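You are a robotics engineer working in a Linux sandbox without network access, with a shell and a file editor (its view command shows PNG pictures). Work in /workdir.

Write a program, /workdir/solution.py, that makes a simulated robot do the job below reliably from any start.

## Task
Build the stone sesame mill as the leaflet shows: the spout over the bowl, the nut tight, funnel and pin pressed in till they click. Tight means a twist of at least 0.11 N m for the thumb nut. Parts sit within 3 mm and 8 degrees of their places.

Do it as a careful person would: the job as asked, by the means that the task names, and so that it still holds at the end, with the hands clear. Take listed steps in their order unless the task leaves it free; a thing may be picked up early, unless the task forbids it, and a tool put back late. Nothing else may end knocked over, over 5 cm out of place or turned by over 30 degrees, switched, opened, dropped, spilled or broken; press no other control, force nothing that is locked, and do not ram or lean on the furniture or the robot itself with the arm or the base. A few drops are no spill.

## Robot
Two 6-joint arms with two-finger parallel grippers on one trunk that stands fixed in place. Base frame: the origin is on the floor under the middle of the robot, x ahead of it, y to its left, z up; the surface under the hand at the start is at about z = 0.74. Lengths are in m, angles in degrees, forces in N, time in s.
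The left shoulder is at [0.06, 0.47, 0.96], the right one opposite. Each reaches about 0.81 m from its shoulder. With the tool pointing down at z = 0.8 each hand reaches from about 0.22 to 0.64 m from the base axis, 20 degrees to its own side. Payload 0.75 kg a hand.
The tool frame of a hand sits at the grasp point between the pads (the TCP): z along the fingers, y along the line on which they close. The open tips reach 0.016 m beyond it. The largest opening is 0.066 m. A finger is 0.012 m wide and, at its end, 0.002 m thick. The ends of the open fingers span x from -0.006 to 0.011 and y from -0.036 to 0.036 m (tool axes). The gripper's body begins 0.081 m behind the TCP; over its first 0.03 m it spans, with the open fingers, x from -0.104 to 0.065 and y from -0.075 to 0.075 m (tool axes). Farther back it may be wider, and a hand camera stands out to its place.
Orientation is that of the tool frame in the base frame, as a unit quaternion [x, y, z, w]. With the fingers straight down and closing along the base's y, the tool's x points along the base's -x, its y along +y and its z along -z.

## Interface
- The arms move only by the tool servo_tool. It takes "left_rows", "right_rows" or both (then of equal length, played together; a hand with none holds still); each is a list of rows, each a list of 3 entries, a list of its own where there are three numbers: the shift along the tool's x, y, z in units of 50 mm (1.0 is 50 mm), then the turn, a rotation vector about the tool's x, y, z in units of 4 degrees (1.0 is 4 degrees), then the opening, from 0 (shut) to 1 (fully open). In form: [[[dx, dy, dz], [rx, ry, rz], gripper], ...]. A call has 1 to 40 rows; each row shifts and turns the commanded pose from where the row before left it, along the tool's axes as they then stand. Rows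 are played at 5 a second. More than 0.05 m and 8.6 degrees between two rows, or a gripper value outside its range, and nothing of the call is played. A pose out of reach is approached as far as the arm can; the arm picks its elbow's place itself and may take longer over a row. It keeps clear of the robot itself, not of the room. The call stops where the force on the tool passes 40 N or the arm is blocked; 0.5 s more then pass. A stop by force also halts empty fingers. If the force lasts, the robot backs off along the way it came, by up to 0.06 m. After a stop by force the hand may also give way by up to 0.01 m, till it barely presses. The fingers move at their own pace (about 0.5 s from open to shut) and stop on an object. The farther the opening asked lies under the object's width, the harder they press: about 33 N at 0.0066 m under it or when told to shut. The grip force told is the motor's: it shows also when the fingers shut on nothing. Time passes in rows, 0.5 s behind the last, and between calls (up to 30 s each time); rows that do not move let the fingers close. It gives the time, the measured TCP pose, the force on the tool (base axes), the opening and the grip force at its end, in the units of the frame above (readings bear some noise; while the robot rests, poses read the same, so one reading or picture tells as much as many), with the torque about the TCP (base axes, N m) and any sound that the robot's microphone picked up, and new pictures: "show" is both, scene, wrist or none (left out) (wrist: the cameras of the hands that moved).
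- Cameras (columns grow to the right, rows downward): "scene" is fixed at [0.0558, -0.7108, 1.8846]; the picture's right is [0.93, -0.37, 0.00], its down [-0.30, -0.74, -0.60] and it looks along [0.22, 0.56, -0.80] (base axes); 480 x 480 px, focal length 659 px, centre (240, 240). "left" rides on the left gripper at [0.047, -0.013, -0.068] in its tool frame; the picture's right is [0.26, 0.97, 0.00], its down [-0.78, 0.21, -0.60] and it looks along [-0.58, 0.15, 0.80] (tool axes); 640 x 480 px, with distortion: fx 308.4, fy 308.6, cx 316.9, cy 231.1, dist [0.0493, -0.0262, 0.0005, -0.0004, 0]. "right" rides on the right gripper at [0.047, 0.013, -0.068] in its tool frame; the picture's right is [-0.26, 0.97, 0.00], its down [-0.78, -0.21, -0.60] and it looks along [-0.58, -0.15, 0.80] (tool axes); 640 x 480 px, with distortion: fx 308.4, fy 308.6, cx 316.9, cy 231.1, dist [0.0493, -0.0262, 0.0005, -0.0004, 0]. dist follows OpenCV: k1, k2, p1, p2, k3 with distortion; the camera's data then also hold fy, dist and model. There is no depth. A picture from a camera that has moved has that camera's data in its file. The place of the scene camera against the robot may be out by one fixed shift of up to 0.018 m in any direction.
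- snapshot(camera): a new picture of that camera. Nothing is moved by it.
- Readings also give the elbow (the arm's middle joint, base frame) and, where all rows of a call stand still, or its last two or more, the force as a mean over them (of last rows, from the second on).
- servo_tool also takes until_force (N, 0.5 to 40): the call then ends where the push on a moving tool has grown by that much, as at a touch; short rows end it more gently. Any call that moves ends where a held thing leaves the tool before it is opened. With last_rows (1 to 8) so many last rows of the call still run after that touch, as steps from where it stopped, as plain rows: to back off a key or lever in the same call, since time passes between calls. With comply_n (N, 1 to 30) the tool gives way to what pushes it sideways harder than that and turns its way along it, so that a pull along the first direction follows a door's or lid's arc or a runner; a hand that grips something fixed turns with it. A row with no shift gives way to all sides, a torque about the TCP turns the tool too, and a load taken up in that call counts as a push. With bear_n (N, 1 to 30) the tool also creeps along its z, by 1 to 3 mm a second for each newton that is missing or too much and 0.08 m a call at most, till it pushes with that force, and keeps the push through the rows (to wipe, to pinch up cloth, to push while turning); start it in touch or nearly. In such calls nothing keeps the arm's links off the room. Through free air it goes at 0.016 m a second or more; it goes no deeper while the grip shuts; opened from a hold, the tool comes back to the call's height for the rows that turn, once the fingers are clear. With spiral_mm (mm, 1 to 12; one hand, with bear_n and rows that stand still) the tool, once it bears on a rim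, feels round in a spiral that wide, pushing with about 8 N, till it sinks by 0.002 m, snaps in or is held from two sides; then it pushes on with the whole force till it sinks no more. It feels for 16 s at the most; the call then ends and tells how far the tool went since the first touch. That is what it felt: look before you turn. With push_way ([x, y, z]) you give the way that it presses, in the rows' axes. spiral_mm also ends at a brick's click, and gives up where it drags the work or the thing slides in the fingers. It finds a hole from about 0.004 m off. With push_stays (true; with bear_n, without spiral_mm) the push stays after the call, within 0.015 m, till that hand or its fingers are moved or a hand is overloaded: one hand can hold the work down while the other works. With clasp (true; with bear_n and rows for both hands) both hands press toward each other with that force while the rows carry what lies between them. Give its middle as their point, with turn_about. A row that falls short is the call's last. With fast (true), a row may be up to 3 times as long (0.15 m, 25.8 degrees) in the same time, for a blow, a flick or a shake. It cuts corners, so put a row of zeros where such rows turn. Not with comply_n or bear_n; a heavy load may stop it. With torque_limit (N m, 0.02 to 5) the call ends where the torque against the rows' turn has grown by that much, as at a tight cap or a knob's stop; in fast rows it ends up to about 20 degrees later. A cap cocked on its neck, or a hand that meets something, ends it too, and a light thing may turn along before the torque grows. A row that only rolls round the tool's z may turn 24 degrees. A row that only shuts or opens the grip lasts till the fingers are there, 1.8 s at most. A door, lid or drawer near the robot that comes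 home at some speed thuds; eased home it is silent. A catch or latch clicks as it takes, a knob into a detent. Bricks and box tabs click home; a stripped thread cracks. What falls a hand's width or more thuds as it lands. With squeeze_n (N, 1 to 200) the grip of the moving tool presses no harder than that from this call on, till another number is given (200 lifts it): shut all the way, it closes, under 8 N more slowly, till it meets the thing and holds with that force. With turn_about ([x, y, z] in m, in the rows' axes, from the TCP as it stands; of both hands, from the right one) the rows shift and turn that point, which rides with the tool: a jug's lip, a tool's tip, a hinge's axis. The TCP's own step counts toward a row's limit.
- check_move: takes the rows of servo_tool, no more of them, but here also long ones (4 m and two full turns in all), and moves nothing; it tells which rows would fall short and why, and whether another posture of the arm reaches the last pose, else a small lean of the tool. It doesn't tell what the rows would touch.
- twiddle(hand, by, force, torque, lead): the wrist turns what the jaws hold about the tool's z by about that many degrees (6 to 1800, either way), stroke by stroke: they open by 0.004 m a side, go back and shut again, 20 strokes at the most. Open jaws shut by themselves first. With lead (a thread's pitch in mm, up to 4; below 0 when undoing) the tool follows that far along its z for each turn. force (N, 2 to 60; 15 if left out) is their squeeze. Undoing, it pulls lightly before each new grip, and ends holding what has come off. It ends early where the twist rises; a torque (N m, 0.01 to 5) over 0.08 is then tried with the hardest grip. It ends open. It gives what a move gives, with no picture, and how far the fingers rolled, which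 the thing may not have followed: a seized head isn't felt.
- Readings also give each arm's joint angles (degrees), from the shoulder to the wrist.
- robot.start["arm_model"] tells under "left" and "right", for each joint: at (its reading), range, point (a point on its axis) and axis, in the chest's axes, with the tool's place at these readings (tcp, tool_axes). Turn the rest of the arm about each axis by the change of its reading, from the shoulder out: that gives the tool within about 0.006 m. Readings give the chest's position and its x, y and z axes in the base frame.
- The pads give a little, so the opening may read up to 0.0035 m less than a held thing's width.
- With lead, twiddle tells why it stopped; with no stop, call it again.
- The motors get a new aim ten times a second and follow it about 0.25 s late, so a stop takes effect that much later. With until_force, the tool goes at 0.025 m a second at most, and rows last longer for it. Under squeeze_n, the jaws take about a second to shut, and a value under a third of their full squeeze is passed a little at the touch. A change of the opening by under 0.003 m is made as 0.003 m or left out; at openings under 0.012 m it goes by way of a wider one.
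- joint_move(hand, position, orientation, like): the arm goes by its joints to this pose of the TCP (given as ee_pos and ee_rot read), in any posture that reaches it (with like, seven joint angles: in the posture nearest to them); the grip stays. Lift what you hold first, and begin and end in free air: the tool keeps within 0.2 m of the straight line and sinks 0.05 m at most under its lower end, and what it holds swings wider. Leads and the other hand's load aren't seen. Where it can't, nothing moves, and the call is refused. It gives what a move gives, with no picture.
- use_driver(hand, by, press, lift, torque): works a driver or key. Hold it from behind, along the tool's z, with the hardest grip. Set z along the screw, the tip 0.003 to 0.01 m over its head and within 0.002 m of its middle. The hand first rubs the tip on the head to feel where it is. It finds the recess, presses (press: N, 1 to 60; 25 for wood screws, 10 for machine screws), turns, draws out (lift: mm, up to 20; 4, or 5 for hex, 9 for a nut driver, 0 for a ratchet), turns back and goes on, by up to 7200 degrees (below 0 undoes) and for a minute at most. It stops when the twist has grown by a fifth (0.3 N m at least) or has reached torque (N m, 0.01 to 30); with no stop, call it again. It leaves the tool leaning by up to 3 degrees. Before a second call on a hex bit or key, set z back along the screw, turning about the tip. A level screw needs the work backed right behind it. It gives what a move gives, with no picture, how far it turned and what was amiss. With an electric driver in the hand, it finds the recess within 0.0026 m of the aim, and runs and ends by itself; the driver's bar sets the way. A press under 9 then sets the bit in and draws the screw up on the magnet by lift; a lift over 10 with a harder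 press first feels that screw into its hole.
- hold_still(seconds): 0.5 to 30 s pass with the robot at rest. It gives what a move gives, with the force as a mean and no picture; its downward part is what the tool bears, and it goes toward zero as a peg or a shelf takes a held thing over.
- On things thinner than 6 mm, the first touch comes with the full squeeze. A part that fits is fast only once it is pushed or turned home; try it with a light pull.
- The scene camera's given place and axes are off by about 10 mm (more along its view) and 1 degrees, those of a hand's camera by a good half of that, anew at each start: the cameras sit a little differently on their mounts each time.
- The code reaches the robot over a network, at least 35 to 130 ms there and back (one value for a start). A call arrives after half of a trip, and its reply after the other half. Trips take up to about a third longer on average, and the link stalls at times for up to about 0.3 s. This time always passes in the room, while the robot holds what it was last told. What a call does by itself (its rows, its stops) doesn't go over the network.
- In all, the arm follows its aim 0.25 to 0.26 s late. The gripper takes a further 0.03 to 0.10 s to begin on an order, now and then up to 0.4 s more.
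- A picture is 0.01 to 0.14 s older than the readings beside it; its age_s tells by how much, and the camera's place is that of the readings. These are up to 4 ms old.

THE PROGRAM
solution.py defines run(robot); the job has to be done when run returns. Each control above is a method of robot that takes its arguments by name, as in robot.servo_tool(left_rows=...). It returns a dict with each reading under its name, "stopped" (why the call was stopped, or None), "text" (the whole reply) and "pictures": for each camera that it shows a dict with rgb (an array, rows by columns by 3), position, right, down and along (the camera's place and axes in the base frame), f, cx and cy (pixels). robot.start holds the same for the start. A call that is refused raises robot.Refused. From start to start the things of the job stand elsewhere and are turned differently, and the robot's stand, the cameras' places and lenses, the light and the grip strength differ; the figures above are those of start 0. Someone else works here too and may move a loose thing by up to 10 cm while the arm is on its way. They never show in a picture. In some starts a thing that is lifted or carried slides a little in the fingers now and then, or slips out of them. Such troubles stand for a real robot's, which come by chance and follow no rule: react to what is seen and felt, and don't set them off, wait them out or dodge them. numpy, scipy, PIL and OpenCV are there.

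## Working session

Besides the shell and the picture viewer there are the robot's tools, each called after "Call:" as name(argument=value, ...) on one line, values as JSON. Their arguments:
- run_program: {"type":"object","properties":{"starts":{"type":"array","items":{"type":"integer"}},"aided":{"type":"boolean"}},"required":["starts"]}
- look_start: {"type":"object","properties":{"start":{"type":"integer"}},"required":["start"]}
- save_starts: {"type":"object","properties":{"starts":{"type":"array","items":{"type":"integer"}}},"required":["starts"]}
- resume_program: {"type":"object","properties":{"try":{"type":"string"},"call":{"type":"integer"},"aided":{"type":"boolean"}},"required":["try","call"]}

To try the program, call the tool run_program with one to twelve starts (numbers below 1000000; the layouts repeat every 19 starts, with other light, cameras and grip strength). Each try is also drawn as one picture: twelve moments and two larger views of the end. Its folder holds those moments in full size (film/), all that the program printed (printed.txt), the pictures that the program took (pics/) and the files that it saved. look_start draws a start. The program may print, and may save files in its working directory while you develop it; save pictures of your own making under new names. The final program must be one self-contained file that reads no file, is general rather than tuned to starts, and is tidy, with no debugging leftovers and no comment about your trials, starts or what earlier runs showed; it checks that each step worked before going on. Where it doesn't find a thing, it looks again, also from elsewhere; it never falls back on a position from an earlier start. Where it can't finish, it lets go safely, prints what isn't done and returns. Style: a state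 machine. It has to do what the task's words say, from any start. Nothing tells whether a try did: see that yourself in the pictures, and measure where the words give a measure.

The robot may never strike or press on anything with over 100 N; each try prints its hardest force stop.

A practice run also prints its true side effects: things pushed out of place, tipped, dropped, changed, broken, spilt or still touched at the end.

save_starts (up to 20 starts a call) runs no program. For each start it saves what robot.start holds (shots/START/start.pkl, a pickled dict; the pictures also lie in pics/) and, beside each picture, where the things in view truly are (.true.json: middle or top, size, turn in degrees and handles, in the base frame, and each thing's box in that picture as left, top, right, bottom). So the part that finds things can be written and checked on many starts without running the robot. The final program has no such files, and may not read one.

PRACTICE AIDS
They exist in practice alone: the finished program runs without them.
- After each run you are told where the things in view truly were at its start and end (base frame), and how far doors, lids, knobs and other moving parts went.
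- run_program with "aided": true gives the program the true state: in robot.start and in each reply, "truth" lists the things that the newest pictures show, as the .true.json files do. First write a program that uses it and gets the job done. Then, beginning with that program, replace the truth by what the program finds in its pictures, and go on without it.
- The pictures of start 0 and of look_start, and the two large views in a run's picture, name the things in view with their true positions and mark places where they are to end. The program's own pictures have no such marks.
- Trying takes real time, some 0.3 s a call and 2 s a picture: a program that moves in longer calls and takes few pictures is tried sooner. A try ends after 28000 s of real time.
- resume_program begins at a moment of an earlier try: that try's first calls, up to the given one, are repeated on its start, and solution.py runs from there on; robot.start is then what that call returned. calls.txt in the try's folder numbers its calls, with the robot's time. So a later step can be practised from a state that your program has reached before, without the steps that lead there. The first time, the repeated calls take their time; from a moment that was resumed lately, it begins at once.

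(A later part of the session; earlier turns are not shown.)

```bash
cd /workdir; cat src/30_view.py src/35_calib.py src/40_shape.py src/42_parts.py
```

```text
# ---------------------------------------------------------------- pictures

# Cross-sections of one finger in mm: tool z, least and greatest x, inner and outer y from the pad's face.
FINGER = np.array([[16.5, -2.5, 9, 0, 2.5], [0, -7, 13.5, 0.5, 10], [-20, -13, 19.5, 2, 22],
                   [-40, -19, 26, 3, 42], [-50, -22, 31, 4, 52], [-62, -26, 30, 5, 52]])


def finger_corners(width, depths):
    """Corners of both fingers' cross-sections at the given tool z (mm): finger, depth, corner, xyz."""
    x0, x1, y0, y1 = (np.interp(-depths, -FINGER[:, 0], column) for column in FINGER[:, 1:].T)
    corners = [(x0, y0), (x1, y0), (x0, y1), (x1 - 0.1 * (y1 - y0), y1)]
    one = np.stack([np.c_[x, y, depths] for x, y in corners], 1) * MM + [0, width / 2, 0]
    return np.stack([one, one * [1, -1, 1]])


class View:
    """A hand camera's picture with the lens distortion removed, and where it was taken."""

    def __init__(self, arm, picture):
        self.arm, self.width = arm, arm.width
        self.K = np.array([[picture["f"], 0, picture["cx"] - 0.5], [0, picture["fy"], picture["cy"] - 0.5], [0, 0, 1]])
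        maps = cv2.initUndistortRectifyMap(self.K, np.array(picture["dist"]), None, self.K,
                                           picture["rgb"].shape[1::-1], cv2.CV_32FC1)
        self.rgb = cv2.remap(np.ascontiguousarray(picture["rgb"]), *maps, cv2.INTER_CUBIC,
                             borderMode=cv2.BORDER_REPLICATE)
        given = Pose(picture["position"] - arm.picture_shift, camera_axes(picture))
        self.q = inverse(arm.side, given @ arm.mount.inverse())

    @property
    def tool(self):
        return self.arm.tool_at(self.q)

    @property
    def camera(self):
        return self.tool @ self.arm.camera_mount()

    def pixels(self, in_camera):
        depth = np.maximum(in_camera[..., 2:], 0.005)
        return in_camera[..., :2] / depth * self.K.diagonal()[:2] + self.K[:2, 2]

    def project(self, points):
        return self.pixels(self.camera.local(points))

    def finger_mask(self, margin):
        mask = np.zeros(self.rgb.shape[:2], np.uint8)
        depths = np.linspace(FINGER[0, 0], FINGER[-1, 0], 17)
        for finger in self.pixels(self.arm.camera_mount().local(finger_corners(self.width, depths))):
            for near, far in zip(finger, finger[1:]):
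                cv2.fillConvexPoly(mask, cv2.convexHull(np.round(np.vstack([near, far])).astype(np.int32)), 1)
        return cv2.dilate(mask, np.ones((2 * margin + 1,) * 2, np.uint8)) > 0

    @cached_property
    def clear(self):
        """Pixels that show the room rather than the fingers or the rim left by the lens correction."""
        return np.pad(~self.finger_mask(3)[8:-8, 10:-10], ((8, 8), (10, 10)))

    @cached_property
    def features(self):
        """Rays at unit depth and descriptors of the surface marks in the picture."""
        grey = cv2.cvtColor(self.rgb, cv2.COLOR_RGB2GRAY).astype(np.float32)
        detail = grey - cv2.GaussianBlur(grey, (0, 0), 12)
        even = detail / (np.sqrt(cv2.GaussianBlur(detail ** 2, (0, 0), 12)) + 6)
        sift = cv2.SIFT_create(1200, contrastThreshold=0.025, enable_precise_upscale=True)
        free = np.pad(~self.finger_mask(22)[12:-12, 12:-12], 12).astype(np.uint8)
        spots, descriptors = sift.detectAndCompute(np.clip(128 + 50 * even, 0, 255).astype(np.uint8), free)
        if not spots:
            return np.zeros((0, 2)), None
        rays = (np.array([spot.pt for spot in spots]) - self.K[:2, 2]) / self.K.diagonal()[:2]
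        return rays, np.sqrt(descriptors / descriptors.sum(1, keepdims=True))

    def shows(self, pixels):
        column, row = np.moveaxis(np.clip(np.round(pixels), 0, np.array(self.rgb.shape[1::-1]) - 1).astype(int), -1, 0)
        return self.clear[row, column]


def sample(image, pixels):
    """Bilinear samples of an image at an array of pixel positions with at least two leading axes."""
    flat = pixels.reshape(len(pixels), -1, 2).astype(np.float32)
    values = cv2.remap(image, flat, None, cv2.INTER_LINEAR, borderMode=cv2.BORDER_REPLICATE)
    return values.reshape(pixels.shape[:-1] + image.shape[2:])


# ---------------------------------------------------------------- self-calibration

ERROR_SPREAD = np.array([1.5, 0.4, 0.5, 3.5, 1.5, 2.5, 4.0, 4.0, 4.0, 0.35, 0.35, 0.35, 0.5, 0.5, 0.5])
VIEW_SPREAD = np.array([0.2 * MM] * 3 + [np.radians(0.03)] * 3)


def feature_tracks(views, gate):
    """Surface marks seen in several views, as lists of (view number, ray at unit depth).

    Two rays may miss each other by the angle `gate`; a wide gate needs the pictures' own geometry to agree.
    """
    rays, marks = zip(*(view.features for view in views))
    cameras = [view.camera for view in views]
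    directions = [unit(np.c_[r, np.ones(len(r))] @ c.R.T).astype(np.float32) for r, c in zip(rays, cameras)]
    parent = {}

    def root(node):
        while parent.setdefault(node, node) != node:
            node = parent[node]
        return node

    for i, j in itertools.combinations(range(len(views)), 2):
        if min(len(rays[i]), len(rays[j])) < 20:
            continue
        baseline = unit(cameras[j].p - cameras[i].p).astype(np.float32)
        gap = 1 - marks[i] @ marks[j].T
        gap[np.abs(directions[i] @ np.cross(directions[j], baseline).T) > np.radians(gate)] = 1
        gap[(directions[i] @ baseline)[:, None] < directions[j] @ baseline - np.radians(gate)] = 1
        rows, best = np.arange(len(gap)), gap.argmin(1)
        nearest, mutual = gap[rows, best], gap.argmin(0)[best] == rows
        gap[rows, best] = 1
        pairs = np.c_[rows, best][mutual & (nearest < 0.65 * gap.min(1)) & (nearest < 0.075)]
        if gate > 2 and len(pairs) >= 12:
            _, agree = cv2.findEssentialMat(rays[i][pairs[:, 0]], rays[j][pairs[:, 1]], np.eye(3),
                                            cv2.USAC_DEFAULT, 0.999, 0.003, 400)
            pairs = pairs[agree.ravel() > 0] if agree is not None else []
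        if len(pairs) >= (11 if gate > 2 else 4):
            for a, b in pairs:
                parent[root((i, a))] = root((j, b))
    groups = {}
    for node in list(parent):
        groups.setdefault(root(node), []).append(node)
    return [[(i, rays[i][k]) for i, k in group] for group in groups.values()
            if len({i for i, _ in group}) == len(group)]


def triangulate(cameras, track):
    normal, target = np.zeros((3, 3)), np.zeros(3)
    for i, ray in track:
        direction = unit(cameras[i].R @ np.r_[ray, 1.0])
        across = np.eye(3) - np.outer(direction, direction)
        normal += across
        target += across @ cameras[i].p
    return np.linalg.solve(normal, target) if np.linalg.eigvalsh(normal)[0] > 0.005 else None


def calibrate(arms, views, gate):
    """Bundle adjustment for both arms' joint offsets and camera mounts.

    Returns the median miss in pixels and the places of the surface marks.
    """
    cameras = [view.camera for view in views]
    points, seen = [], []
    for track in feature_tracks(views, gate):
        point = triangulate(cameras, track)
        if point is not None and all(0.06 < cameras[i].local(point)[2] < 2.0 for i, _ in track):
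            seen += [(i, len(points), *ray) for i, ray in track]
            points.append(point)
    if len(points) < 60:
        return np.inf, np.zeros((0, 3))
    points, seen = np.array(points), np.array(seen)
    shot, mark, rays = seen[:, 0].astype(int), seen[:, 1].astype(int), seen[:, 2:]
    count, focal = len(views), views[0].K[0, 0]
    spread = np.r_[ERROR_SPREAD, ERROR_SPREAD, np.tile(VIEW_SPREAD, count)]
    state = np.r_[arms[0].errors, arms[1].errors, np.zeros(6 * count)]
    for step in range(22 if gate > 2 else 10):
        places, axes, chain = [], [], np.zeros((6 * count, len(state)))
        for i, view in enumerate(views):
            first = 15 * arms.index(view.arm)
            errors, own = state[first:first + 15], state[30 + 6 * i:36 + 6 * i]
            camera, *nudged = [view.arm.tool_at(view.q, e) @ view.arm.camera_mount(e)
                               for e in np.vstack([errors, errors + 0.01 * np.eye(15)])]
            chain[6 * i:6 * i + 6, first:first + 15] = np.array(
                [np.r_[n.p - camera.p, np.radians(turn_of(n.R @ camera.R.T))] for n in nudged]).T / 0.01
            chain[6 * i:6 * i + 6, 30 + 6 * i:36 + 6 * i] = np.eye(6)
            places.append(camera.p + own[:3])
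            axes.append(turn(np.degrees(own[3:])) @ camera.R)
        offset, axes = points[mark] - np.array(places)[shot], np.array(axes)[shot]
        local = np.einsum("nji,nj->ni", axes, offset)
        depth = np.maximum(local[:, 2:], 0.03)
        miss = (local[:, :2] / depth - rays) * focal
        slope = np.concatenate([np.broadcast_to(np.eye(2), (len(miss), 2, 2)), -(local[:, :2] / depth)[..., None]], 2)
        by_point = focal / depth[..., None] * slope @ axes.transpose(0, 2, 1)
        by_view = np.concatenate([-by_point, np.cross(offset[:, None], by_point) * -1], 2)
        weight = 1 / (1 + (miss ** 2).sum(1) / max(0.5, 3 * gate * 0.7 ** step) ** 2) / 0.5 ** 2
        point_block, view_block = np.tile(np.eye(3), (len(points), 1, 1)), np.zeros((count, 6, 6))
        point_pull, view_pull = np.zeros((len(points), 3)), np.zeros((count, 6))
        mixed = np.zeros((count, len(points), 6, 3))
        np.add.at(point_block, mark, np.einsum("n,nki,nkj->nij", weight, by_point, by_point))
        np.add.at(view_block, shot, np.einsum("n,nki,nkj->nij", weight, by_view, by_view))
        np.add.at(point_pull, mark, np.einsum("n,nki,nk->ni", weight, by_point, miss))
        np.add.at(view_pull, shot, np.einsum("n,nki,nk->ni", weight, by_view, miss))
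        mixed[shot, mark] = np.einsum("n,nki,nkj->nij", weight, by_view, by_point)
        point_inverse = np.linalg.inv(point_block)
        flat, reduced = [m.transpose(0, 2, 1, 3).reshape(6 * count, -1) for m in (mixed, mixed @ point_inverse)]
        normal = chain.T @ (block_diag(*view_block) - reduced @ flat.T) @ chain + np.diag(spread ** -2)
        pull = chain.T @ (view_pull.ravel() - reduced @ point_pull.ravel()) + state / spread ** 2
        change = -np.linalg.solve(normal, pull)
        state = state + change
        points -= np.einsum("nij,nj->ni", point_inverse, point_pull + (flat.T @ chain @ change).reshape(-1, 3))
    arms[0].errors, arms[1].errors = state[:15], state[15:30]
    return np.median(np.linalg.norm(miss, axis=1)), points


# ---------------------------------------------------------------- shapes

def ring(radius, height, x=0.0, count=24):
    angles = np.linspace(0, 2 * np.pi, count + 1)
    return np.c_[x + radius * np.cos(angles), radius * np.sin(angles), np.full(count + 1, height)]


def rectangle(x0, x1, half_width, height):
    return np.array([[x0, -half_width, height], [x1, -half_width, height], [x1, half_width, height],
                     [x0, half_width, height], [x0, -half_width, height]], float)


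def pieces(starts, ends, spacing):
    """Middles, directions and line numbers of the short pieces that lines divide into."""
    counts = np.maximum(np.round(np.linalg.norm(ends - starts, axis=1) / spacing), 1).astype(int)
    line = np.repeat(np.arange(len(counts)), counts)
    share = (np.arange(len(line)) - np.repeat(np.cumsum(counts) - counts, counts) + 0.5) / counts[line]
    return starts[line] + share[:, None] * (ends - starts)[line], unit(ends - starts)[line], line


class Shape:
    """A solid of revolution about z, from its outline (radius, height) in mm, run through anticlockwise.

    `wires` are further sharp edges, each a polyline with the direction it can be seen from. `blocks` are
    further solids, each an upright prism: x, y, half length, half width, added radius, top. `notch` is the
    half angle about the x axis in which the outermost rim is missing.
    """

    CELL, HALO = 0.25 * MM, 0.04

    def __init__(self, outline, wires=(), blocks=(), notch=0.0):
        self.outline = np.array(outline or [(0, 0), (0, 1), (0, 2)], float) * MM
        self.radius, self.height = self.outline.max(0)
        self.notch, self.blocks = notch, np.array(blocks, float).reshape(-1, 6) * MM
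        self.extent = max([self.radius] + [np.hypot(abs(x) + a, abs(y) + b) + r for x, y, a, b, r, _ in self.blocks])
        along = np.roll(self.outline, -1, 0) - self.outline
        self.normals = unit(np.c_[along[:, 1], -along[:, 0]])
        lines = [(a * MM, b * MM, facing) for wire, facing in wires
                 for a, b in zip(np.array(wire, float), np.array(wire, float)[1:])]
        self.wires = np.array(lines, float).reshape(-1, 3, 3)
        self.wire_length = np.linalg.norm(self.wires[:, 1] - self.wires[:, 0], axis=1).sum()
        inside = np.zeros(np.int32(np.array([self.height, self.radius]) / self.CELL) + 4, np.uint8)
        cv2.fillPoly(inside, [np.int32(np.round(self.outline / self.CELL + [0, 1]))], 1)
        self.core = ndimage.distance_transform_edt(inside) > 2.5
        halo = round(self.HALO / self.CELL)
        self.distances = np.float32(ndimage.distance_transform_edt(1 - np.pad(inside, ((halo, halo), (0, halo)))) * self.CELL)

    def gap(self, points):
        """Distances from points in the solid's frame to the solid, up to the halo's width."""
        x, y, z = points.T
        rows = np.clip((z + self.HALO) / self.CELL + 1.5, 0, self.distances.shape[0] - 1).astype(int)
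        gap = self.distances[rows, np.minimum(np.hypot(x, y) / self.CELL + 0.5, self.distances.shape[1] - 1).astype(int)]
        for bx, by, length, width, radius, top in self.blocks:
            beside = np.hypot(np.maximum(np.abs(x - bx) - length, 0), np.maximum(np.abs(y - by) - width, 0)) - radius
            gap = np.minimum(gap, np.hypot(np.maximum(beside, 0), np.maximum(np.maximum(z - top, -z), 0)))
        return gap

    def hides(self, points, eye):
        """Which points the solid hides from the eye; both are in the solid's frame."""
        direction = unit(eye - points)
        size = np.hypot(self.radius, self.height / 2)
        middle = ((np.array([0, 0, self.height / 2]) - points) * direction).sum(1)
        first = np.clip(middle - size, 0.001, None)
        last = np.clip(middle + size, first, np.linalg.norm(eye - points, axis=1))
        steps = first[:, None] + (last - first)[:, None] * np.linspace(0, 1, 48) ** 1.6
        probes = points[:, None] + steps[..., None] * direction[:, None]
        rows = np.clip(probes[..., 2] / self.CELL + 1.5, 0, self.core.shape[0] - 1).astype(int)
        columns = np.clip(np.hypot(probes[..., 0], probes[..., 1]) / self.CELL + 0.5, 0, self.core.shape[1] - 1)
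        return self.core[rows, columns.astype(int)].any(1)

    def edges(self, eye, spacing):
        """Points and directions along the contours and sharp edges seen from the eye, and which are wires."""
        (r, z), (nr, nz) = self.outline.T, self.normals.T
        reach, toward = np.hypot(eye[0], eye[1]), np.arctan2(eye[1], eye[0])
        counts = np.where(r > 0, np.maximum(2 * np.pi * r / spacing, 12), 0).astype(int)
        corner = np.repeat(np.arange(len(r)), counts)
        angle = 2 * np.pi * (np.arange(len(corner)) - np.repeat(np.cumsum(counts) - counts, counts)) / counts[corner]
        front = [nr[k] * (reach * np.cos(angle - toward) - r[corner]) + nz[k] * (eye[2] - z[corner]) > 0
                 for k in (corner - 1, corner)]
        bend = nr[corner - 1] * nz[corner] - nz[corner - 1] * nr[corner]
        keep = ((front[0] != front[1]) & (bend > 0)) | (front[0] & front[1] & (bend > 0.85))
        keep &= (np.cos(angle) <= np.cos(np.radians(self.notch))) | (r[corner] < 0.7 * self.radius)
        corner, angle = corner[keep], angle[keep]
        circles = np.c_[r[corner] * np.cos(angle), r[corner] * np.sin(angle), z[corner]]
        tangents = np.c_[-np.sin(angle), np.cos(angle), np.zeros(len(angle))]
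        walls = np.flatnonzero(nr > 0.2)
        grazing = (r - nz * (eye[2] - z) / np.maximum(nr, 0.2))[walls] / reach
        walls, offset = np.tile(walls[np.abs(grazing) < 1], 2), np.arccos(grazing[np.abs(grazing) < 1])
        angle = toward + np.r_[offset, -offset]
        starts, ends = (np.c_[r[k] * np.cos(angle), r[k] * np.sin(angle), z[k]] for k in (walls, (walls + 1) % len(r)))
        long = np.linalg.norm(ends - starts, axis=1) > 0.6 * spacing
        sides, side_tangents, _ = pieces(starts[long], ends[long], spacing)
        wires = self.wires[((eye - self.wires[:, 0]) * self.wires[:, 2]).sum(1) > 0]
        wire_points, wire_tangents, _ = pieces(wires[:, 0], wires[:, 1], spacing)
        points = np.vstack([circles, sides, wire_points])
        seen = ~self.hides(points, eye)
        wired = np.arange(len(points)) >= len(circles) + len(sides)
        return points[seen], np.vstack([tangents, side_tangents, wire_tangents])[seen], wired[seen]

    @cached_property
    def points(self):
        """Points spread over the surface."""
        corners, spacing = np.c_[self.outline, np.zeros(len(self.outline))], 2 * MM + self.radius / 15
        circles = np.vstack([corners, pieces(corners, np.roll(corners, -1, 0), spacing)[0]])
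        return np.vstack([ring(r, z, count=int(2 * np.pi * r / spacing) + 1) for r, z, _ in circles]
                         + [rectangle(x - a, x + a, b, z) for x, _, a, b, _, top in self.blocks for z in (0.7 * top, top)])


# ---------------------------------------------------------------- the mill's parts

def square(side, height):
    return rectangle(-side / 2, side / 2, side / 2, height)


def board(length, width, posts=()):
    """A board with round posts on it, each given by x, y, radius and top."""
    return Shape([], [(rectangle(-length / 2, length / 2, width / 2, 7.5), UP)]
                 + [(ring(radius, top, x) + [0, y, 0], UP) for x, y, radius, top in posts],
                 [(0, 0, length / 2, width / 2, 0, 8)] + [(x, y, 0, 0, radius, top) for x, y, radius, top in posts])


FITTINGS_BOARD = board(250, 270, [(-62, 32, 12, 18), (-62, 32, 6.2, 18), (12, 32, 12, 18), (12, 32, 6.2, 18),
                                  (82, 32, 4.5, 22)])
STONE_BOARD = board(260, 270)
BASE = Shape([(0, 22), (37, 22), (33, 64.5), (31.5, 66), (6, 66), (6, 152), (4, 154), (4, 171), (3, 172), (0, 172)],
             [(rectangle(-79.5, 149.5, 74.5, 21), UP), (ring(26, 24, 110), UP)]
             + [([(x, y, 66), (x, y, 104)], (x, y, 0)) for x in (-7, 7) for y in (-7, 7)],
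             [(35, 0, 115, 75, 0, 22), (0, 0, 7, 7, 0, 104)])
BOWL = Shape([(0, 0), (21.7, 0), (29, 33.6), (28.8, 34), (26, 34), (19.5, 3), (0, 3)])
PAN = Shape([(0, 0), (62, 0), (70, 16.5), (69.8, 17), (66.5, 17), (58, 4), (19.8, 4), (19.8, 14), (0, 14)],
            [(square(14.4, 14), UP), (rectangle(72, 98, 13, 12.2)[:2], UP), (rectangle(72, 98, 13, 12.2)[2:4], UP)],
            [(82, 0, 16, 13, 0, 13)], notch=12)
BED = Shape([(0, 0), (49.7, 0), (49.7, 23), (48.7, 24), (15.1, 24), (15.1, 35.4), (14.5, 36), (0, 36)],
            [(square(14.8, 36), UP)])
RUNNER = Shape([(6.4, 0), (50, 0), (50, 26.4), (48.3, 28.1), (20, 28.1), (20, 41.4), (19.4, 42), (6.4, 42)],
               [(ring(6.2, 28.1, x, 12), UP) for x in (-36, 36)])
COLLAR = Shape([(6.5, 0), (12.6, 0), (13, 0.4), (13, 11.6), (12.6, 12), (6.5, 12)])
NUT = Shape([(4.3, 0), (9, 0), (9, 4.2), (14, 4.2), (15, 5.2), (15, 14.8), (13.8, 16), (4.3, 16)])
FUNNEL = Shape([(0, 0), (4.4, 0), (5.65, 2.5), (5.65, 11.8), (8.7, 11.8), (8.7, 13.4), (16.55, 31.4), (16.7, 43.7), (0, 43.7)],
               [(ring(15.6, 43.7), UP)])
PIN = Shape([(0, 0), (4.6, 0), (5.8, 1.5), (5.8, 12), (9, 12), (9, 16), (5, 16), (5, 53), (3, 56), (0, 56)])
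GRIP = Shape([(0, 0), (9.7, 0), (11.2, 21), (11, 41.8), (7.8, 46), (0, 46)])


@dataclass(frozen=True, eq=False)
class Kind:
    """What is known of a thing beforehand.

    `tone` is the mean and spread of its log red/green, green/blue and brightness against the table's;
    `tilts` are the angles at which its axis may rest; `period` is the turn that leaves it looking alike.
    """
    name: str
    shape: Shape
    tone: tuple
    tilts: tuple = (0,)
    period: int = 0


TABLE_TOP = 0.74
TABLE_TONE = ((0.0, 0.0, -0.05), (0.03, 0.03, 0.25))
WOOD_TONE = ((0.18, 0.14, -0.42), (0.04, 0.04, 0.2))
STONE_TONE = ((0.03, 0.03, -0.2), (0.025, 0.025, 0.3))

base = Kind("base", BASE, ((0.01, -0.04, -0.68), (0.03, 0.03, 0.25)), period=360)
fittings_board = Kind("fittings board", FITTINGS_BOARD, WOOD_TONE, period=360)
stone_board = Kind("millstone board", STONE_BOARD, WOOD_TONE, period=180)
bowl = Kind("bowl", BOWL, ((-0.02, 0.02, -0.05), (0.03, 0.03, 0.4)), (0, 16))
pan = Kind("catch pan", PAN, ((0.43, 0.23, -0.65), (0.11, 0.11, 0.4)), (0, 5), 360)
bed = Kind("furrowed stone", BED, STONE_TONE, (0, 7), 90)
runner = Kind("runner stone", RUNNER, STONE_TONE, (0, 7), 180)
collar = Kind("brass collar", COLLAR, ((0.27, 0.9, -0.75), (0.1, 0.3, 0.5)), (0, 25, 48, 90))
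nut = Kind("thumb nut", NUT, ((0.0, -0.03, -0.8), (0.035, 0.035, 0.35)), (0, 22, 45, 90, 180))
funnel = Kind("funnel", FUNNEL, ((0.57, 0.58, -0.85), (0.22, 0.2, 0.65)), (71, 55, 0, 180))
pin = Kind("handle pin", PIN, ((0.06, 0.04, -0.3), (0.05, 0.05, 0.5)), (96, 80, 0))
grip = Kind("wooden grip", GRIP, ((0.38, 0.41, -0.4), (0.055, 0.08, 0.35)), (0, 90))

FIXED = (base, fittings_board, stone_board)
LOOSE = (pan, runner, bed, bowl, funnel, grip, collar, nut, pin)
```

```bash
cd /workdir; cat src/45_fit.py src/50_find.py src/55_scene.py
```

```text
# ---------------------------------------------------------------- fitting a shape to pictures

OPPONENTS = np.array([[0.12, 0.21, 0.06], [0.6, -0.6, 0.0], [0.25, 0.25, -0.5]]).T


@dataclass
class Fit:
    pose: Pose
    support: float
    count: int
    covariance: np.ndarray


def freedom(shift, lift, tilt, spin, axis=UP):
    """Columns of likely shifts (mm) and turns (degrees): across and along an axis, and about it."""
    frame = swing(UP, axis)
    return block_diag(frame * np.array([shift, shift, lift]) * MM, frame * np.radians([tilt, tilt, spin]))


def nudged(pose, pivot, change):
    return pose.turned(turn(np.degrees(change[3:])), pivot).moved(change[:3])


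def edge_strips(shape, pose, view, camera, reach, others=(), only_wires=False):
    """For each visible piece of edge: the contrast across it at offsets of up to `reach` pixels,
    and how far it moves, in pixels, as the shape shifts and turns about its middle."""
    middle = pose.place([0, 0, shape.height / 2])
    scale = np.linalg.norm(camera.p - middle) / view.K[0, 0]
    points, tangents, wired = shape.edges(pose.local(camera.p), max(6 * scale, shape.radius / 20, shape.wire_length / 100))
    points, tangents = pose.place(points), tangents @ pose.R.T
    local = camera.local(points)
    pixels = view.pixels(local)
    along = (view.pixels(camera.local(points + 0.2 * scale * tangents)) - pixels) / 0.2
    keep = view.shows(pixels) & (local[:, 2] > 0.02) & (np.linalg.norm(along, axis=1) > 0.3) & (wired | (not only_wires))
    for other, place in others:
        keep[keep] = ~other.hides(place.local(points[keep]), place.local(camera.p))
    if not keep.any():
        return np.zeros((0, 2 * reach + 1)), np.zeros((0, 6))
    points, local, pixels, along = points[keep], local[keep], pixels[keep], unit(along[keep])
    across = np.c_[-along[:, 1], along[:, 0]]
    line = pixels[:, None] + np.arange(-reach - 1, reach + 2)[:, None] * across[:, None]
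    strip = sample(view.rgb, line[:, :, None] + np.array([-2.4, -1.2, 0, 1.2, 2.4])[:, None] * along[:, None, None])
    strip = strip.mean(2) @ OPPONENTS
    contrast = np.linalg.norm(strip[:, 2:] - strip[:, :-2], axis=2) * view.shows(line[:, 1:-1])
    gain = across * view.K.diagonal()[:2] / local[:, 2:]
    by_shift = np.c_[gain, -(gain * local[:, :2]).sum(1) / local[:, 2]] @ camera.R.T
    return contrast, np.c_[by_shift, np.cross(points - middle, by_shift)]


def gather_strips(shape, pose, sights, reach, others=(), only_wires=False):
    strips = [edge_strips(shape, pose, view, camera, reach, others, only_wires) for view, camera in sights]
    return np.vstack([np.zeros((0, 2 * reach + 1))] + [s[0] for s in strips]), np.vstack([np.zeros((0, 6))] + [s[1] for s in strips])


def edge_likeness(contrast):
    """Near 1 on the ridge of a clear edge, near 0 on plain or evenly grainy ground."""
    usual = np.median(contrast, axis=1, keepdims=True)
    ridge = contrast / (ndimage.maximum_filter1d(contrast, 5, axis=1) + 1e-6)
    return ridge ** 2 * contrast ** 2 / (contrast ** 2 + (2.5 + 1.5 * usual) ** 2)


def search_step(likeness, slopes, random):
    """The change, in units of the allowed spread, that brings most of the pieces onto edges."""
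    reach, rows = likeness.shape[1] // 2, np.arange(len(likeness))
    tries = random.normal(size=(500, slopes.shape[1])) * random.uniform(0.2, 1.3, (500, 1))
    tries[0] = 0
    for blur in (2.0, 1.5, 1.2, 0.9, 0.7, 0.5):
        table = np.pad(ndimage.gaussian_filter1d(likeness, blur, axis=1, mode="constant"), ((0, 0), (1, 1)))
        table /= np.percentile(table.max(1), 80) + 1e-6
        columns = np.clip(tries @ slopes.T + reach + 1.5, 0, 2 * reach + 2).astype(int)
        merit = table[rows, columns].mean(1) - 0.006 * (tries ** 2).sum(1)
        best = tries[np.argsort(-merit)[:24]]
        jitter = np.linalg.cholesky(np.linalg.inv(slopes.T @ slopes / len(slopes) / (0.5 * blur) ** 2
                                                  + 6 * np.eye(slopes.shape[1])))
        tries = np.vstack([best, np.repeat(best, 8, 0) + random.normal(size=(192, len(jitter))) @ jitter.T])
    return best[0]


def nearest_ridge(contrast, reach):
    """Offset of the strongest edge within `reach` pixels of each piece, and how clear it is."""
    centre, rows = contrast.shape[1] // 2, np.arange(len(contrast))
    offsets = np.arange(-reach, reach + 1)
    peak = centre + offsets[(contrast[:, centre + offsets] * np.exp(-0.5 * (offsets / reach) ** 2)).argmax(1)]
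    before, at, after = (contrast[rows, peak + k] for k in (-1, 0, 1))
    offset = peak - centre + np.clip(0.5 * (after - before) / np.maximum(2 * at - before - after, 1e-6), -0.5, 0.5)
    return offset, edge_likeness(contrast)[rows, peak] * (at >= np.maximum(before, after))


def fit_shape(shape, guess, sights, spread, others=(), searches=2):
    """Moves a shape from a guess, by about `spread`, till its edges lie on those in the pictures.

    `sights` pairs each view with its camera's pose in the frame of the guess.
    """
    random = np.random.default_rng(0)
    pose, gone = guess, np.zeros(spread.shape[1])
    for stage in range(searches + (2 if searches == 1 else 3)):
        contrast, slopes = gather_strips(shape, pose, sights, 16 if stage < searches else 6, others)
        if len(contrast) < 8:
            return Fit(guess, 0.0, 0, spread @ spread.T)
        slopes = slopes @ spread
        if stage < searches:
            some = random.permutation(len(slopes))[:400]
            step = 0.5 ** stage * search_step(edge_likeness(contrast[some]), 0.5 ** stage * slopes[some], random)
        else:
            offset, clear = nearest_ridge(contrast, 2)
            step = np.zeros_like(gone)
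            for _ in range(5):
                weight = clear / (1 + ((offset - slopes @ step) / 0.7) ** 2) * min(1.0, 40 / len(clear)) / 0.5 ** 2
                normal = slopes.T @ (weight[:, None] * slopes) + np.eye(len(gone))
                step = np.linalg.solve(normal, slopes.T @ (weight * offset) - gone)
        gone = gone + step
        pose = nudged(pose, pose.place([0, 0, shape.height / 2]), spread @ step)
    support = np.mean(clear * np.exp(-0.5 * ((offset - slopes @ step) / 0.8) ** 2))
    return Fit(pose, support, len(clear), spread @ np.linalg.inv(normal) @ spread.T)


def best_spin(shape, pose, sights, period, others=()):
    """Turns a shape about its axis to where its wires lie best on edges."""
    def merit(angle):
        contrast, _ = gather_strips(shape, pose @ upright([0, 0, 0], angle), sights, 6, others, only_wires=True)
        return np.minimum(contrast[:, 5:8].max(1), 25).sum() / (len(contrast) + 5)

    return pose @ upright([0, 0, 0], max(np.arange(0, period, 4.0), key=merit))


def in_room(views):
    return [(view, view.camera) for view in views]


# ---------------------------------------------------------------- finding things on the table

AREA_CORNER, AREA_SIZE, CELL = np.array([0.17, -0.72]), np.array([0.64, 1.44]), 2 * MM


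def area_spots(cell, height):
    axes = (AREA_CORNER[k] + cell * np.arange(round(AREA_SIZE[k] / cell)) for k in (0, 1))
    return np.stack(np.meshgrid(*axes, height, indexing="ij"), -1)[:, :, 0]


def cells_of(points):
    cells = np.round((np.asarray(points)[..., :2] - AREA_CORNER) / CELL)
    return tuple(np.moveaxis(np.clip(cells, 0, np.round(AREA_SIZE / CELL) - 1).astype(int), -1, 0))


def on_slab(kind, pose, points, margin=0.0):
    """Which points lie over the rectangle of a board or of the base."""
    corners, local = kind.shape.wires[:4, 0, :2], pose.local(points)[..., :2]
    return ((local > corners.min(0) - margin) & (local < corners.max(0) + margin)).all(-1)


def log_tones(rgb):
    red, green, blue = np.moveaxis(np.log(np.asarray(rgb, np.float32) + 4), -1, 0)
    return np.stack([red - green, green - blue, (red + green + blue) / 3], -1)


def table_tones(view):
    """Tones at a grid of spots on the table's plane that the view shows."""
    local = view.camera.local(area_spots(8 * MM, TABLE_TOP)[10:64, 15:150].reshape(-1, 3))
    pixels = view.pixels(local)
    return log_tones(sample(view.rgb, pixels[None])[0][view.shows(pixels) & (local[:, 2] > 0.05)])


def colour_cast(views):
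    """A camera's tone of the grey table, which is the brightest and least brown large surface."""
    tones = np.vstack([table_tones(view) for view in views])
    plain = tones @ [-3, -3, 1]
    return np.median(tones[plain > np.percentile(plain, 65)], 0)


def white_of(view):
    tones, cast = table_tones(view), view.arm.cast
    grey = tones[np.abs(tones[:, :2] - cast[:2]).max(1) < 0.05, 2]
    return np.r_[cast[:2], np.percentile(grey, 60) if len(grey) > 60 else cast[2]].astype(np.float32)


def tone_density(tones, tone):
    mean, spread = np.float32(tone)
    return (1 + (((tones - mean) / spread) ** 2).sum(-1) / 5) ** -4 / spread.prod()


class Mosaic:
    """Several views laid on one level plane: their tones, and the edges on which they agree."""

    def __init__(self, views, level, cell):
        self.cell, self.spots = cell, area_spots(cell, level).astype(np.float32)
        size = self.spots.shape[:2]
        total, self.tones = np.zeros(size, np.float32), np.zeros((*size, 3), np.float32)
        self.edges = np.zeros((2, *size), np.float32)
        for view in views:
            camera = view.camera
            local = (self.spots - np.float32(camera.p)) @ np.float32(camera.R)
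            pixels = view.pixels(local)
            shown = cv2.erode(np.uint8(view.shows(pixels) & (local[..., 2] > 0.05)), np.ones((5, 5), np.uint8))
            weight = shown * np.float32((camera.p[2] - level) ** 2 / np.einsum("ijk,ijk->ij", local, local)) ** 2
            tones = log_tones(sample(cv2.GaussianBlur(view.rgb, (0, 0), 400 * cell), pixels)) - white_of(view)
            dx, dy = (cv2.Sobel(tones, -1, *order, scale=0.25) for order in ((0, 1), (1, 0)))
            xx, yy, xy = (np.einsum("ijk,ijk->ij", a, b) for a, b in ((dx, dx), (dy, dy), (dx, dy)))
            self.edges += weight * np.array([xx - yy, 2 * xy]) / (xx + yy + 0.1 ** 2)
            self.tones += weight[..., None] * tones
            total += weight
        self.seen = total > 0.05
        self.edges /= total + 0.05
        self.tones /= total[..., None] + 1e-6

    def chance(self, tone, boards):
        """How likely each cell has this tone rather than that of the ground there or of some coloured part."""
        wood = np.full(self.seen.shape, 0.0 if boards else 0.5, np.float32)
        for kind, pose in boards.items():
            wood += 0.5 * on_slab(kind, pose, self.spots, 5 * MM) + 0.5 * on_slab(kind, pose, self.spots, -5 * MM)
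        rivals = [(wood + 0.02, WOOD_TONE), (np.abs(1.02 - wood), TABLE_TONE)]
        rivals += [(0.5, kind.tone) for kind in (pan, collar, funnel, grip)]
        own = tone_density(self.tones, tone)
        rest = sum(share * tone_density(self.tones, other) for share, other in rivals if other is not tone)
        return np.float32(own / (own + rest + 2) * self.seen)

    def match(self, chance, points, tangents):
        """For every cell: how well edges and tone there fit a thing with this outline from above."""
        half = int(np.abs(points[:, :2]).max() / self.cell) + 2
        cells = np.round(points[:, :2] / self.cell).astype(np.int32) + half
        doubled = 2 * np.arctan2(tangents[:, 0], -tangents[:, 1])
        agreement = 0
        for edges, part in zip(self.edges, (np.cos(doubled), np.sin(doubled))):
            kernel = np.zeros((2 * half + 1,) * 2, np.float32)
            np.add.at(kernel, tuple(cells.T), part / (len(cells) + 20))
            agreement = agreement + cv2.filter2D(edges, -1, kernel, borderType=cv2.BORDER_CONSTANT)
        inside = cv2.fillConvexPoly(np.zeros_like(kernel), cv2.convexHull(cells[:, ::-1].copy()), 1)
        tone = cv2.filter2D(chance, -1, inside / inside.sum(), borderType=cv2.BORDER_CONSTANT)
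        return np.maximum(agreement + 0.05, 0) * tone


def resting(kind, rotation, x, y):
    """The pose of a thing that is turned so and rests, on table or board, with its middle over x, y."""
    (r, z), axis = kind.shape.outline.T, rotation[:, 2]
    lowest = (z * axis[2] - r * np.hypot(axis[0], axis[1])).min() if kind in LOOSE else 4 * MM
    foot = np.array([x, y, 0]) - axis * [1, 1, 0] * kind.shape.height / 2
    return Pose(foot + UP * (TABLE_TOP + 4 * MM - lowest), rotation)


def attitudes(kind, tilts):
    if kind in FIXED:
        return [about_z(yaw) for yaw in range(0, kind.period, 4)]
    return [about_z(heading) @ about_y(tilt) for tilt in tilts
            for heading in range(0, 360, 360 if tilt % 180 == 0 else 60 if tilt < 50 else 20)]


def middle_of(kind, pose):
    return pose.place([0, 0, kind.shape.height / 2])


def showing(views, point, most):
    """The views that show a point from nearest."""
    local = [(view, view.camera.local(point)) for view in views]
    near = [(np.linalg.norm(p), n) for n, (view, p) in enumerate(local) if p[2] > 0.03 and view.shows(view.pixels(p))]
    return [views[n] for distance, n in sorted(near)[:most] if distance < 0.5]


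def fit_resting(kind, guess, sights, others=()):
    """Fits a loose thing about where a guess puts its middle, trying the ways in which it may rest there."""
    def attempt(pose, sights, searches):
        level = abs(pose.axis[2]) > 0.9995
        tilt = 0.5 if level else min(9.0, 0.2 / kind.shape.radius)
        fit = fit_shape(kind.shape, pose, sights, freedom(3, 3.5, tilt, 2 if kind.period else tilt), others, searches)
        return replace(fit, support=fit.support * (1.0 if level or kind.tilts[0] else 0.9))

    x, y, _ = middle_of(kind, guess)
    poses = [resting(kind, rotation, x, y) for rotation in attitudes(kind, kind.tilts)]
    rough = sorted((attempt(pose, sights[:2], 1) for pose in poses), key=lambda fit: -fit.support)
    best = max((attempt(pose, sights, 2) for pose in [guess, poses[0]] + [fit.pose for fit in rough[:3]]),
               key=lambda fit: fit.support)
    if kind.period:
        return attempt(best_spin(kind.shape, best.pose, sights, kind.period, others), sights, 1)
    return best


class Finder:
    """Looks for things in a set of views. `boards` holds the poses of the boards as far as they are known."""

    def __init__(self, views, boards):
        self.views, self.boards, self.mosaics = views, boards, {}

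    def mosaic(self, level, cell):
        level = round(level / 0.008 - 0.5) * 0.008 + 0.004
        if (level, cell) not in self.mosaics:
            self.mosaics[level, cell] = Mosaic(self.views, level, cell)
        return self.mosaics[level, cell]

    def guesses(self, kind, allowed):
        """The likeliest poses of a thing with their scores, at places apart from each other."""
        cell = CELL if kind in LOOSE and kind.shape.radius < 0.04 else 2 * CELL
        rotations = attitudes(kind, [tilt for tilt in kind.tilts if tilt == 0 or 60 < tilt < 100])
        best, which, chances = 0, 0, {}
        for number, rotation in enumerate(rotations):
            pose = resting(kind, rotation, 0, 0)
            points, tangents, _ = kind.shape.edges(pose.local([0, 0.001, 1.1]), cell)
            points, tangents = pose.place(points), tangents @ rotation.T
            mosaic = self.mosaic(np.median(points[:, 2]), cell)
            if mosaic not in chances:
                chances[mosaic] = mosaic.chance(kind.tone, {} if kind in FIXED else self.boards)
            score = mosaic.match(chances[mosaic], points, tangents)
            best, which = np.maximum(best, score), np.where(score > best, number, which)
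        best = best * allowed[cells_of(mosaic.spots)]
        peaks = np.argwhere((best == ndimage.maximum_filter(best, int(0.04 / cell))) & (best > max(0.02, 0.5 * best.max())))
        peaks = sorted(map(tuple, peaks), key=lambda peak: -best[peak])[:3]
        return [(resting(kind, rotations[which[peak]], *mosaic.spots[peak][:2]), best[peak]) for peak in peaks]

    def settle(self, kind, guess):
        if kind in LOOSE:
            return fit_resting(kind, guess, in_room(showing(self.views, middle_of(kind, guess), 4)))
        fits = [fit_shape(kind.shape, guess @ upright([0, 0, 0], yaw), in_room(self.views), freedom(4, 2, 0.2, 2))
                for yaw in ([0] if kind is base else range(0, kind.period, 90))]
        return max(fits, key=lambda fit: fit.support)

    def find(self, kind, allowed):
        """The fit of a thing whose middle lies in the allowed cells of the area, or None."""
        fits = [(self.settle(kind, guess), score) for guess, score in self.guesses(kind, allowed)]
        self.log[:] = [(middle_of(kind, f.pose).round(3).tolist(), round(float(s), 3), round(float(f.support), 2), round(float(f.support * s ** 0.5), 3)) for f, s in fits]  # DEV
        fits = [(fit.support * score ** 0.5, fit) for fit, score in fits]
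        merit, fit = max(fits, key=lambda entry: entry[0], default=(0.0, None))
        return fit if merit > 0.05 else None

    log = []  # DEV


# ---------------------------------------------------------------- what stands where

LEAFLET_SLOPE, LEAFLET_WIDTH, COLUMN_RADIUS = 1.73, 0.43, 0.09


def disc(radius):
    return cv2.getStructuringElement(cv2.MORPH_ELLIPSE, (2 * round(radius / CELL) + 1,) * 2)


class Scene:
    """The poses of the things, the extent of the table and the height of whatever else stands about."""

    def __init__(self):
        self.poses = {}
        self.spots = area_spots(CELL, TABLE_TOP)
        self.table = np.ones(self.spots.shape[:2], bool)
        self.clutter = np.zeros(self.spots.shape[:2], np.float32)

    @property
    def boards(self):
        return {kind: self.poses[kind] for kind in (fittings_board, stone_board) if kind in self.poses}

    def supposing(self, kind, pose):
        """A copy of the scene with one thing put elsewhere, or left out."""
        other = copy.copy(self)
        other.poses = {k: p for k, p in {**self.poses, kind: pose}.items() if p is not None}
        return other

    def ground(self, points):
        """The height of the table or the board under each point."""
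        tops = [np.where(on_slab(kind, pose, points), pose.p[2] + 8 * MM, 0.0) for kind, pose in self.boards.items()]
        return np.max(tops + [np.full(points.shape[:-1], self.level)], 0)

    @property
    def level(self):
        return np.median([self.poses[kind].p[2] for kind in FIXED if kind in self.poses] or [TABLE_TOP])

    def hover(self, kind, pose):
        """How far a part's lowest point is above the ground."""
        points = pose.place(kind.shape.points)
        return (points[:, 2] - self.ground(points)).min()

    def distances(self, point):
        return np.linalg.norm(self.spots[..., :2] - point[:2], axis=-1)

    def map_table(self, mosaic):
        """The table is the hull of the largest stretch of plain grey."""
        plain = (mosaic.chance(TABLE_TONE, {}) > 0.5) & (np.hypot(*mosaic.edges) < 0.3)
        labels, _ = ndimage.label(cv2.morphologyEx(np.uint8(plain), cv2.MORPH_OPEN, disc(4 * MM)))
        sizes = np.bincount(labels.ravel())[1:]
        cells = np.argwhere(np.isin(labels, 1 + np.flatnonzero(sizes > 0.15 * sizes.max())))
        hull = cv2.fillConvexPoly(np.zeros(plain.shape, np.uint8), cv2.convexHull(np.int32(cells[:, ::-1])), 1)
        self.table = cv2.dilate(hull, disc(6 * MM)) > 0

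    def map_clutter(self, marks):
        """Raises a slope under each leaflet that the surface marks show, and a wall beside the table."""
        beside = (cv2.dilate(np.uint8(self.table), disc(15 * MM)) == 0) & (self.spots[..., 0] > 0.3)
        self.clutter = np.where(beside, 0.81, 0.0)
        marks = marks[(marks[:, 2] > 0.8) & (marks[:, 2] < 1.05) & (marks[:, 0] > 0.5) & (marks[:, 0] < 1.0)]
        marks = marks[np.linalg.norm((marks - self.poses[base].p)[:, :2], axis=1) > 0.06]
        while len(marks) >= 12:
            frames = about_z(np.arange(-40.0, 41.0))
            feet = frames[:, :2, 0] @ marks[:, :2].T - (marks[:, 2] - TABLE_TOP) / LEAFLET_SLOPE
            votes = np.array([(np.abs(row[:, None] - row) < 4 * MM).sum(1) for row in feet])
            best, mark = np.unravel_index(votes.argmax(), votes.shape)
            if votes.max() < 12:
                break
            across = (marks @ frames[best])[:, 1]
            on_sheet = across[np.abs(feet[best] - feet[best, mark]) < 4 * MM]
            first, last = np.percentile(on_sheet[np.abs(on_sheet - np.median(on_sheet)) < 0.3], [2, 98])
            low, high = min(last - LEAFLET_WIDTH, first) - 0.02, max(first + LEAFLET_WIDTH, last) + 0.02
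            depth, side, _ = np.moveaxis(self.spots @ frames[best], -1, 0)
            slope = TABLE_TOP + np.minimum(LEAFLET_SLOPE * (depth - feet[best, mark] + 3 * MM), 0.3)
            self.clutter = np.maximum(self.clutter, slope * (side > low) * (side < high))
            marks = marks[(across < first - 0.08) | (across > last + 0.08)]

    def gaps(self, points):
        """Distances from points to the nearest obstacle, up to some centimetres."""
        gaps = np.minimum(points[:, 2] - self.level, 0.5 * (points[:, 2] - self.clutter[cells_of(points)]))
        for shoulder in SHOULDER.values():
            gaps = np.minimum(gaps, np.hypot(*(points - shoulder)[:, :2].T) - COLUMN_RADIUS)
        for kind, pose in self.poses.items():
            size = np.hypot(kind.shape.extent, kind.shape.height / 2) + 0.025
            top = max(pose.p[2], pose.place([0, 0, kind.shape.height])[2]) + 0.05
            near = np.flatnonzero(points[:, 2] < top)
            near = near[(np.abs(points[near, :2] - middle_of(kind, pose)[:2]) < size).all(1)]
            gaps[near] = np.minimum(gaps[near], kind.shape.gap(pose.local(points[near])))
        return gaps

    def clearance(self, poses, cloud):
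        """For each of a stack of poses, the room left round a cloud of points (x, y, z, margin) that rides on it."""
        points = poses.place(cloud[:, :3])
        return (self.gaps(points.reshape(-1, 3)).reshape(points.shape[:2]) - cloud[:, 3]).min(1)

    def room_for(self, kind):
        """The cells in which the middle of a thing may lie, given where the others are."""
        allowed = self.table & (self.clutter < TABLE_TOP + 0.015)
        for other, pose in self.poses.items():
            if other is not kind and other in FIXED and (kind in FIXED or other is base):
                allowed &= ~on_slab(other, pose, self.spots, 0.05 if kind in FIXED else 0.0)
            elif other is not kind and other in LOOSE and kind in LOOSE:
                allowed &= self.distances(middle_of(other, pose)) > other.shape.radius + 0.5 * kind.shape.radius
        return allowed

    def free_spots(self, kind):
        """Places on flat ground with room for a part, the roomiest and handiest first."""
        ground = self.ground(self.spots)
        taken = self.supposing(kind, None).gaps(np.dstack([self.spots[..., :2], ground + 6 * MM]).reshape(-1, 3)) < 2 * MM
        room = ndimage.distance_transform_edt(np.pad(self.table & ~taken.reshape(ground.shape), 1))[1:-1, 1:-1] * CELL
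        step = ndimage.distance_transform_edt(ndimage.morphological_gradient(ground, 3) < 4 * MM) * CELL
        size = max(kind.shape.radius, kind.shape.height / 2)
        foot = size if kind.tilts[0] else kind.shape.outline[1, 0]
        merit = np.minimum(room - size, 0.06) - 0.1 * self.distances(self.poses[base].p) - (step < foot + 5 * MM)
        spots = []
        while len(spots) < 5 and merit.max() > -0.025:
            spots.append(self.spots[np.unravel_index(merit.argmax(), merit.shape)])
            merit[self.distances(spots[-1]) < 0.08] = -1
        return spots
```

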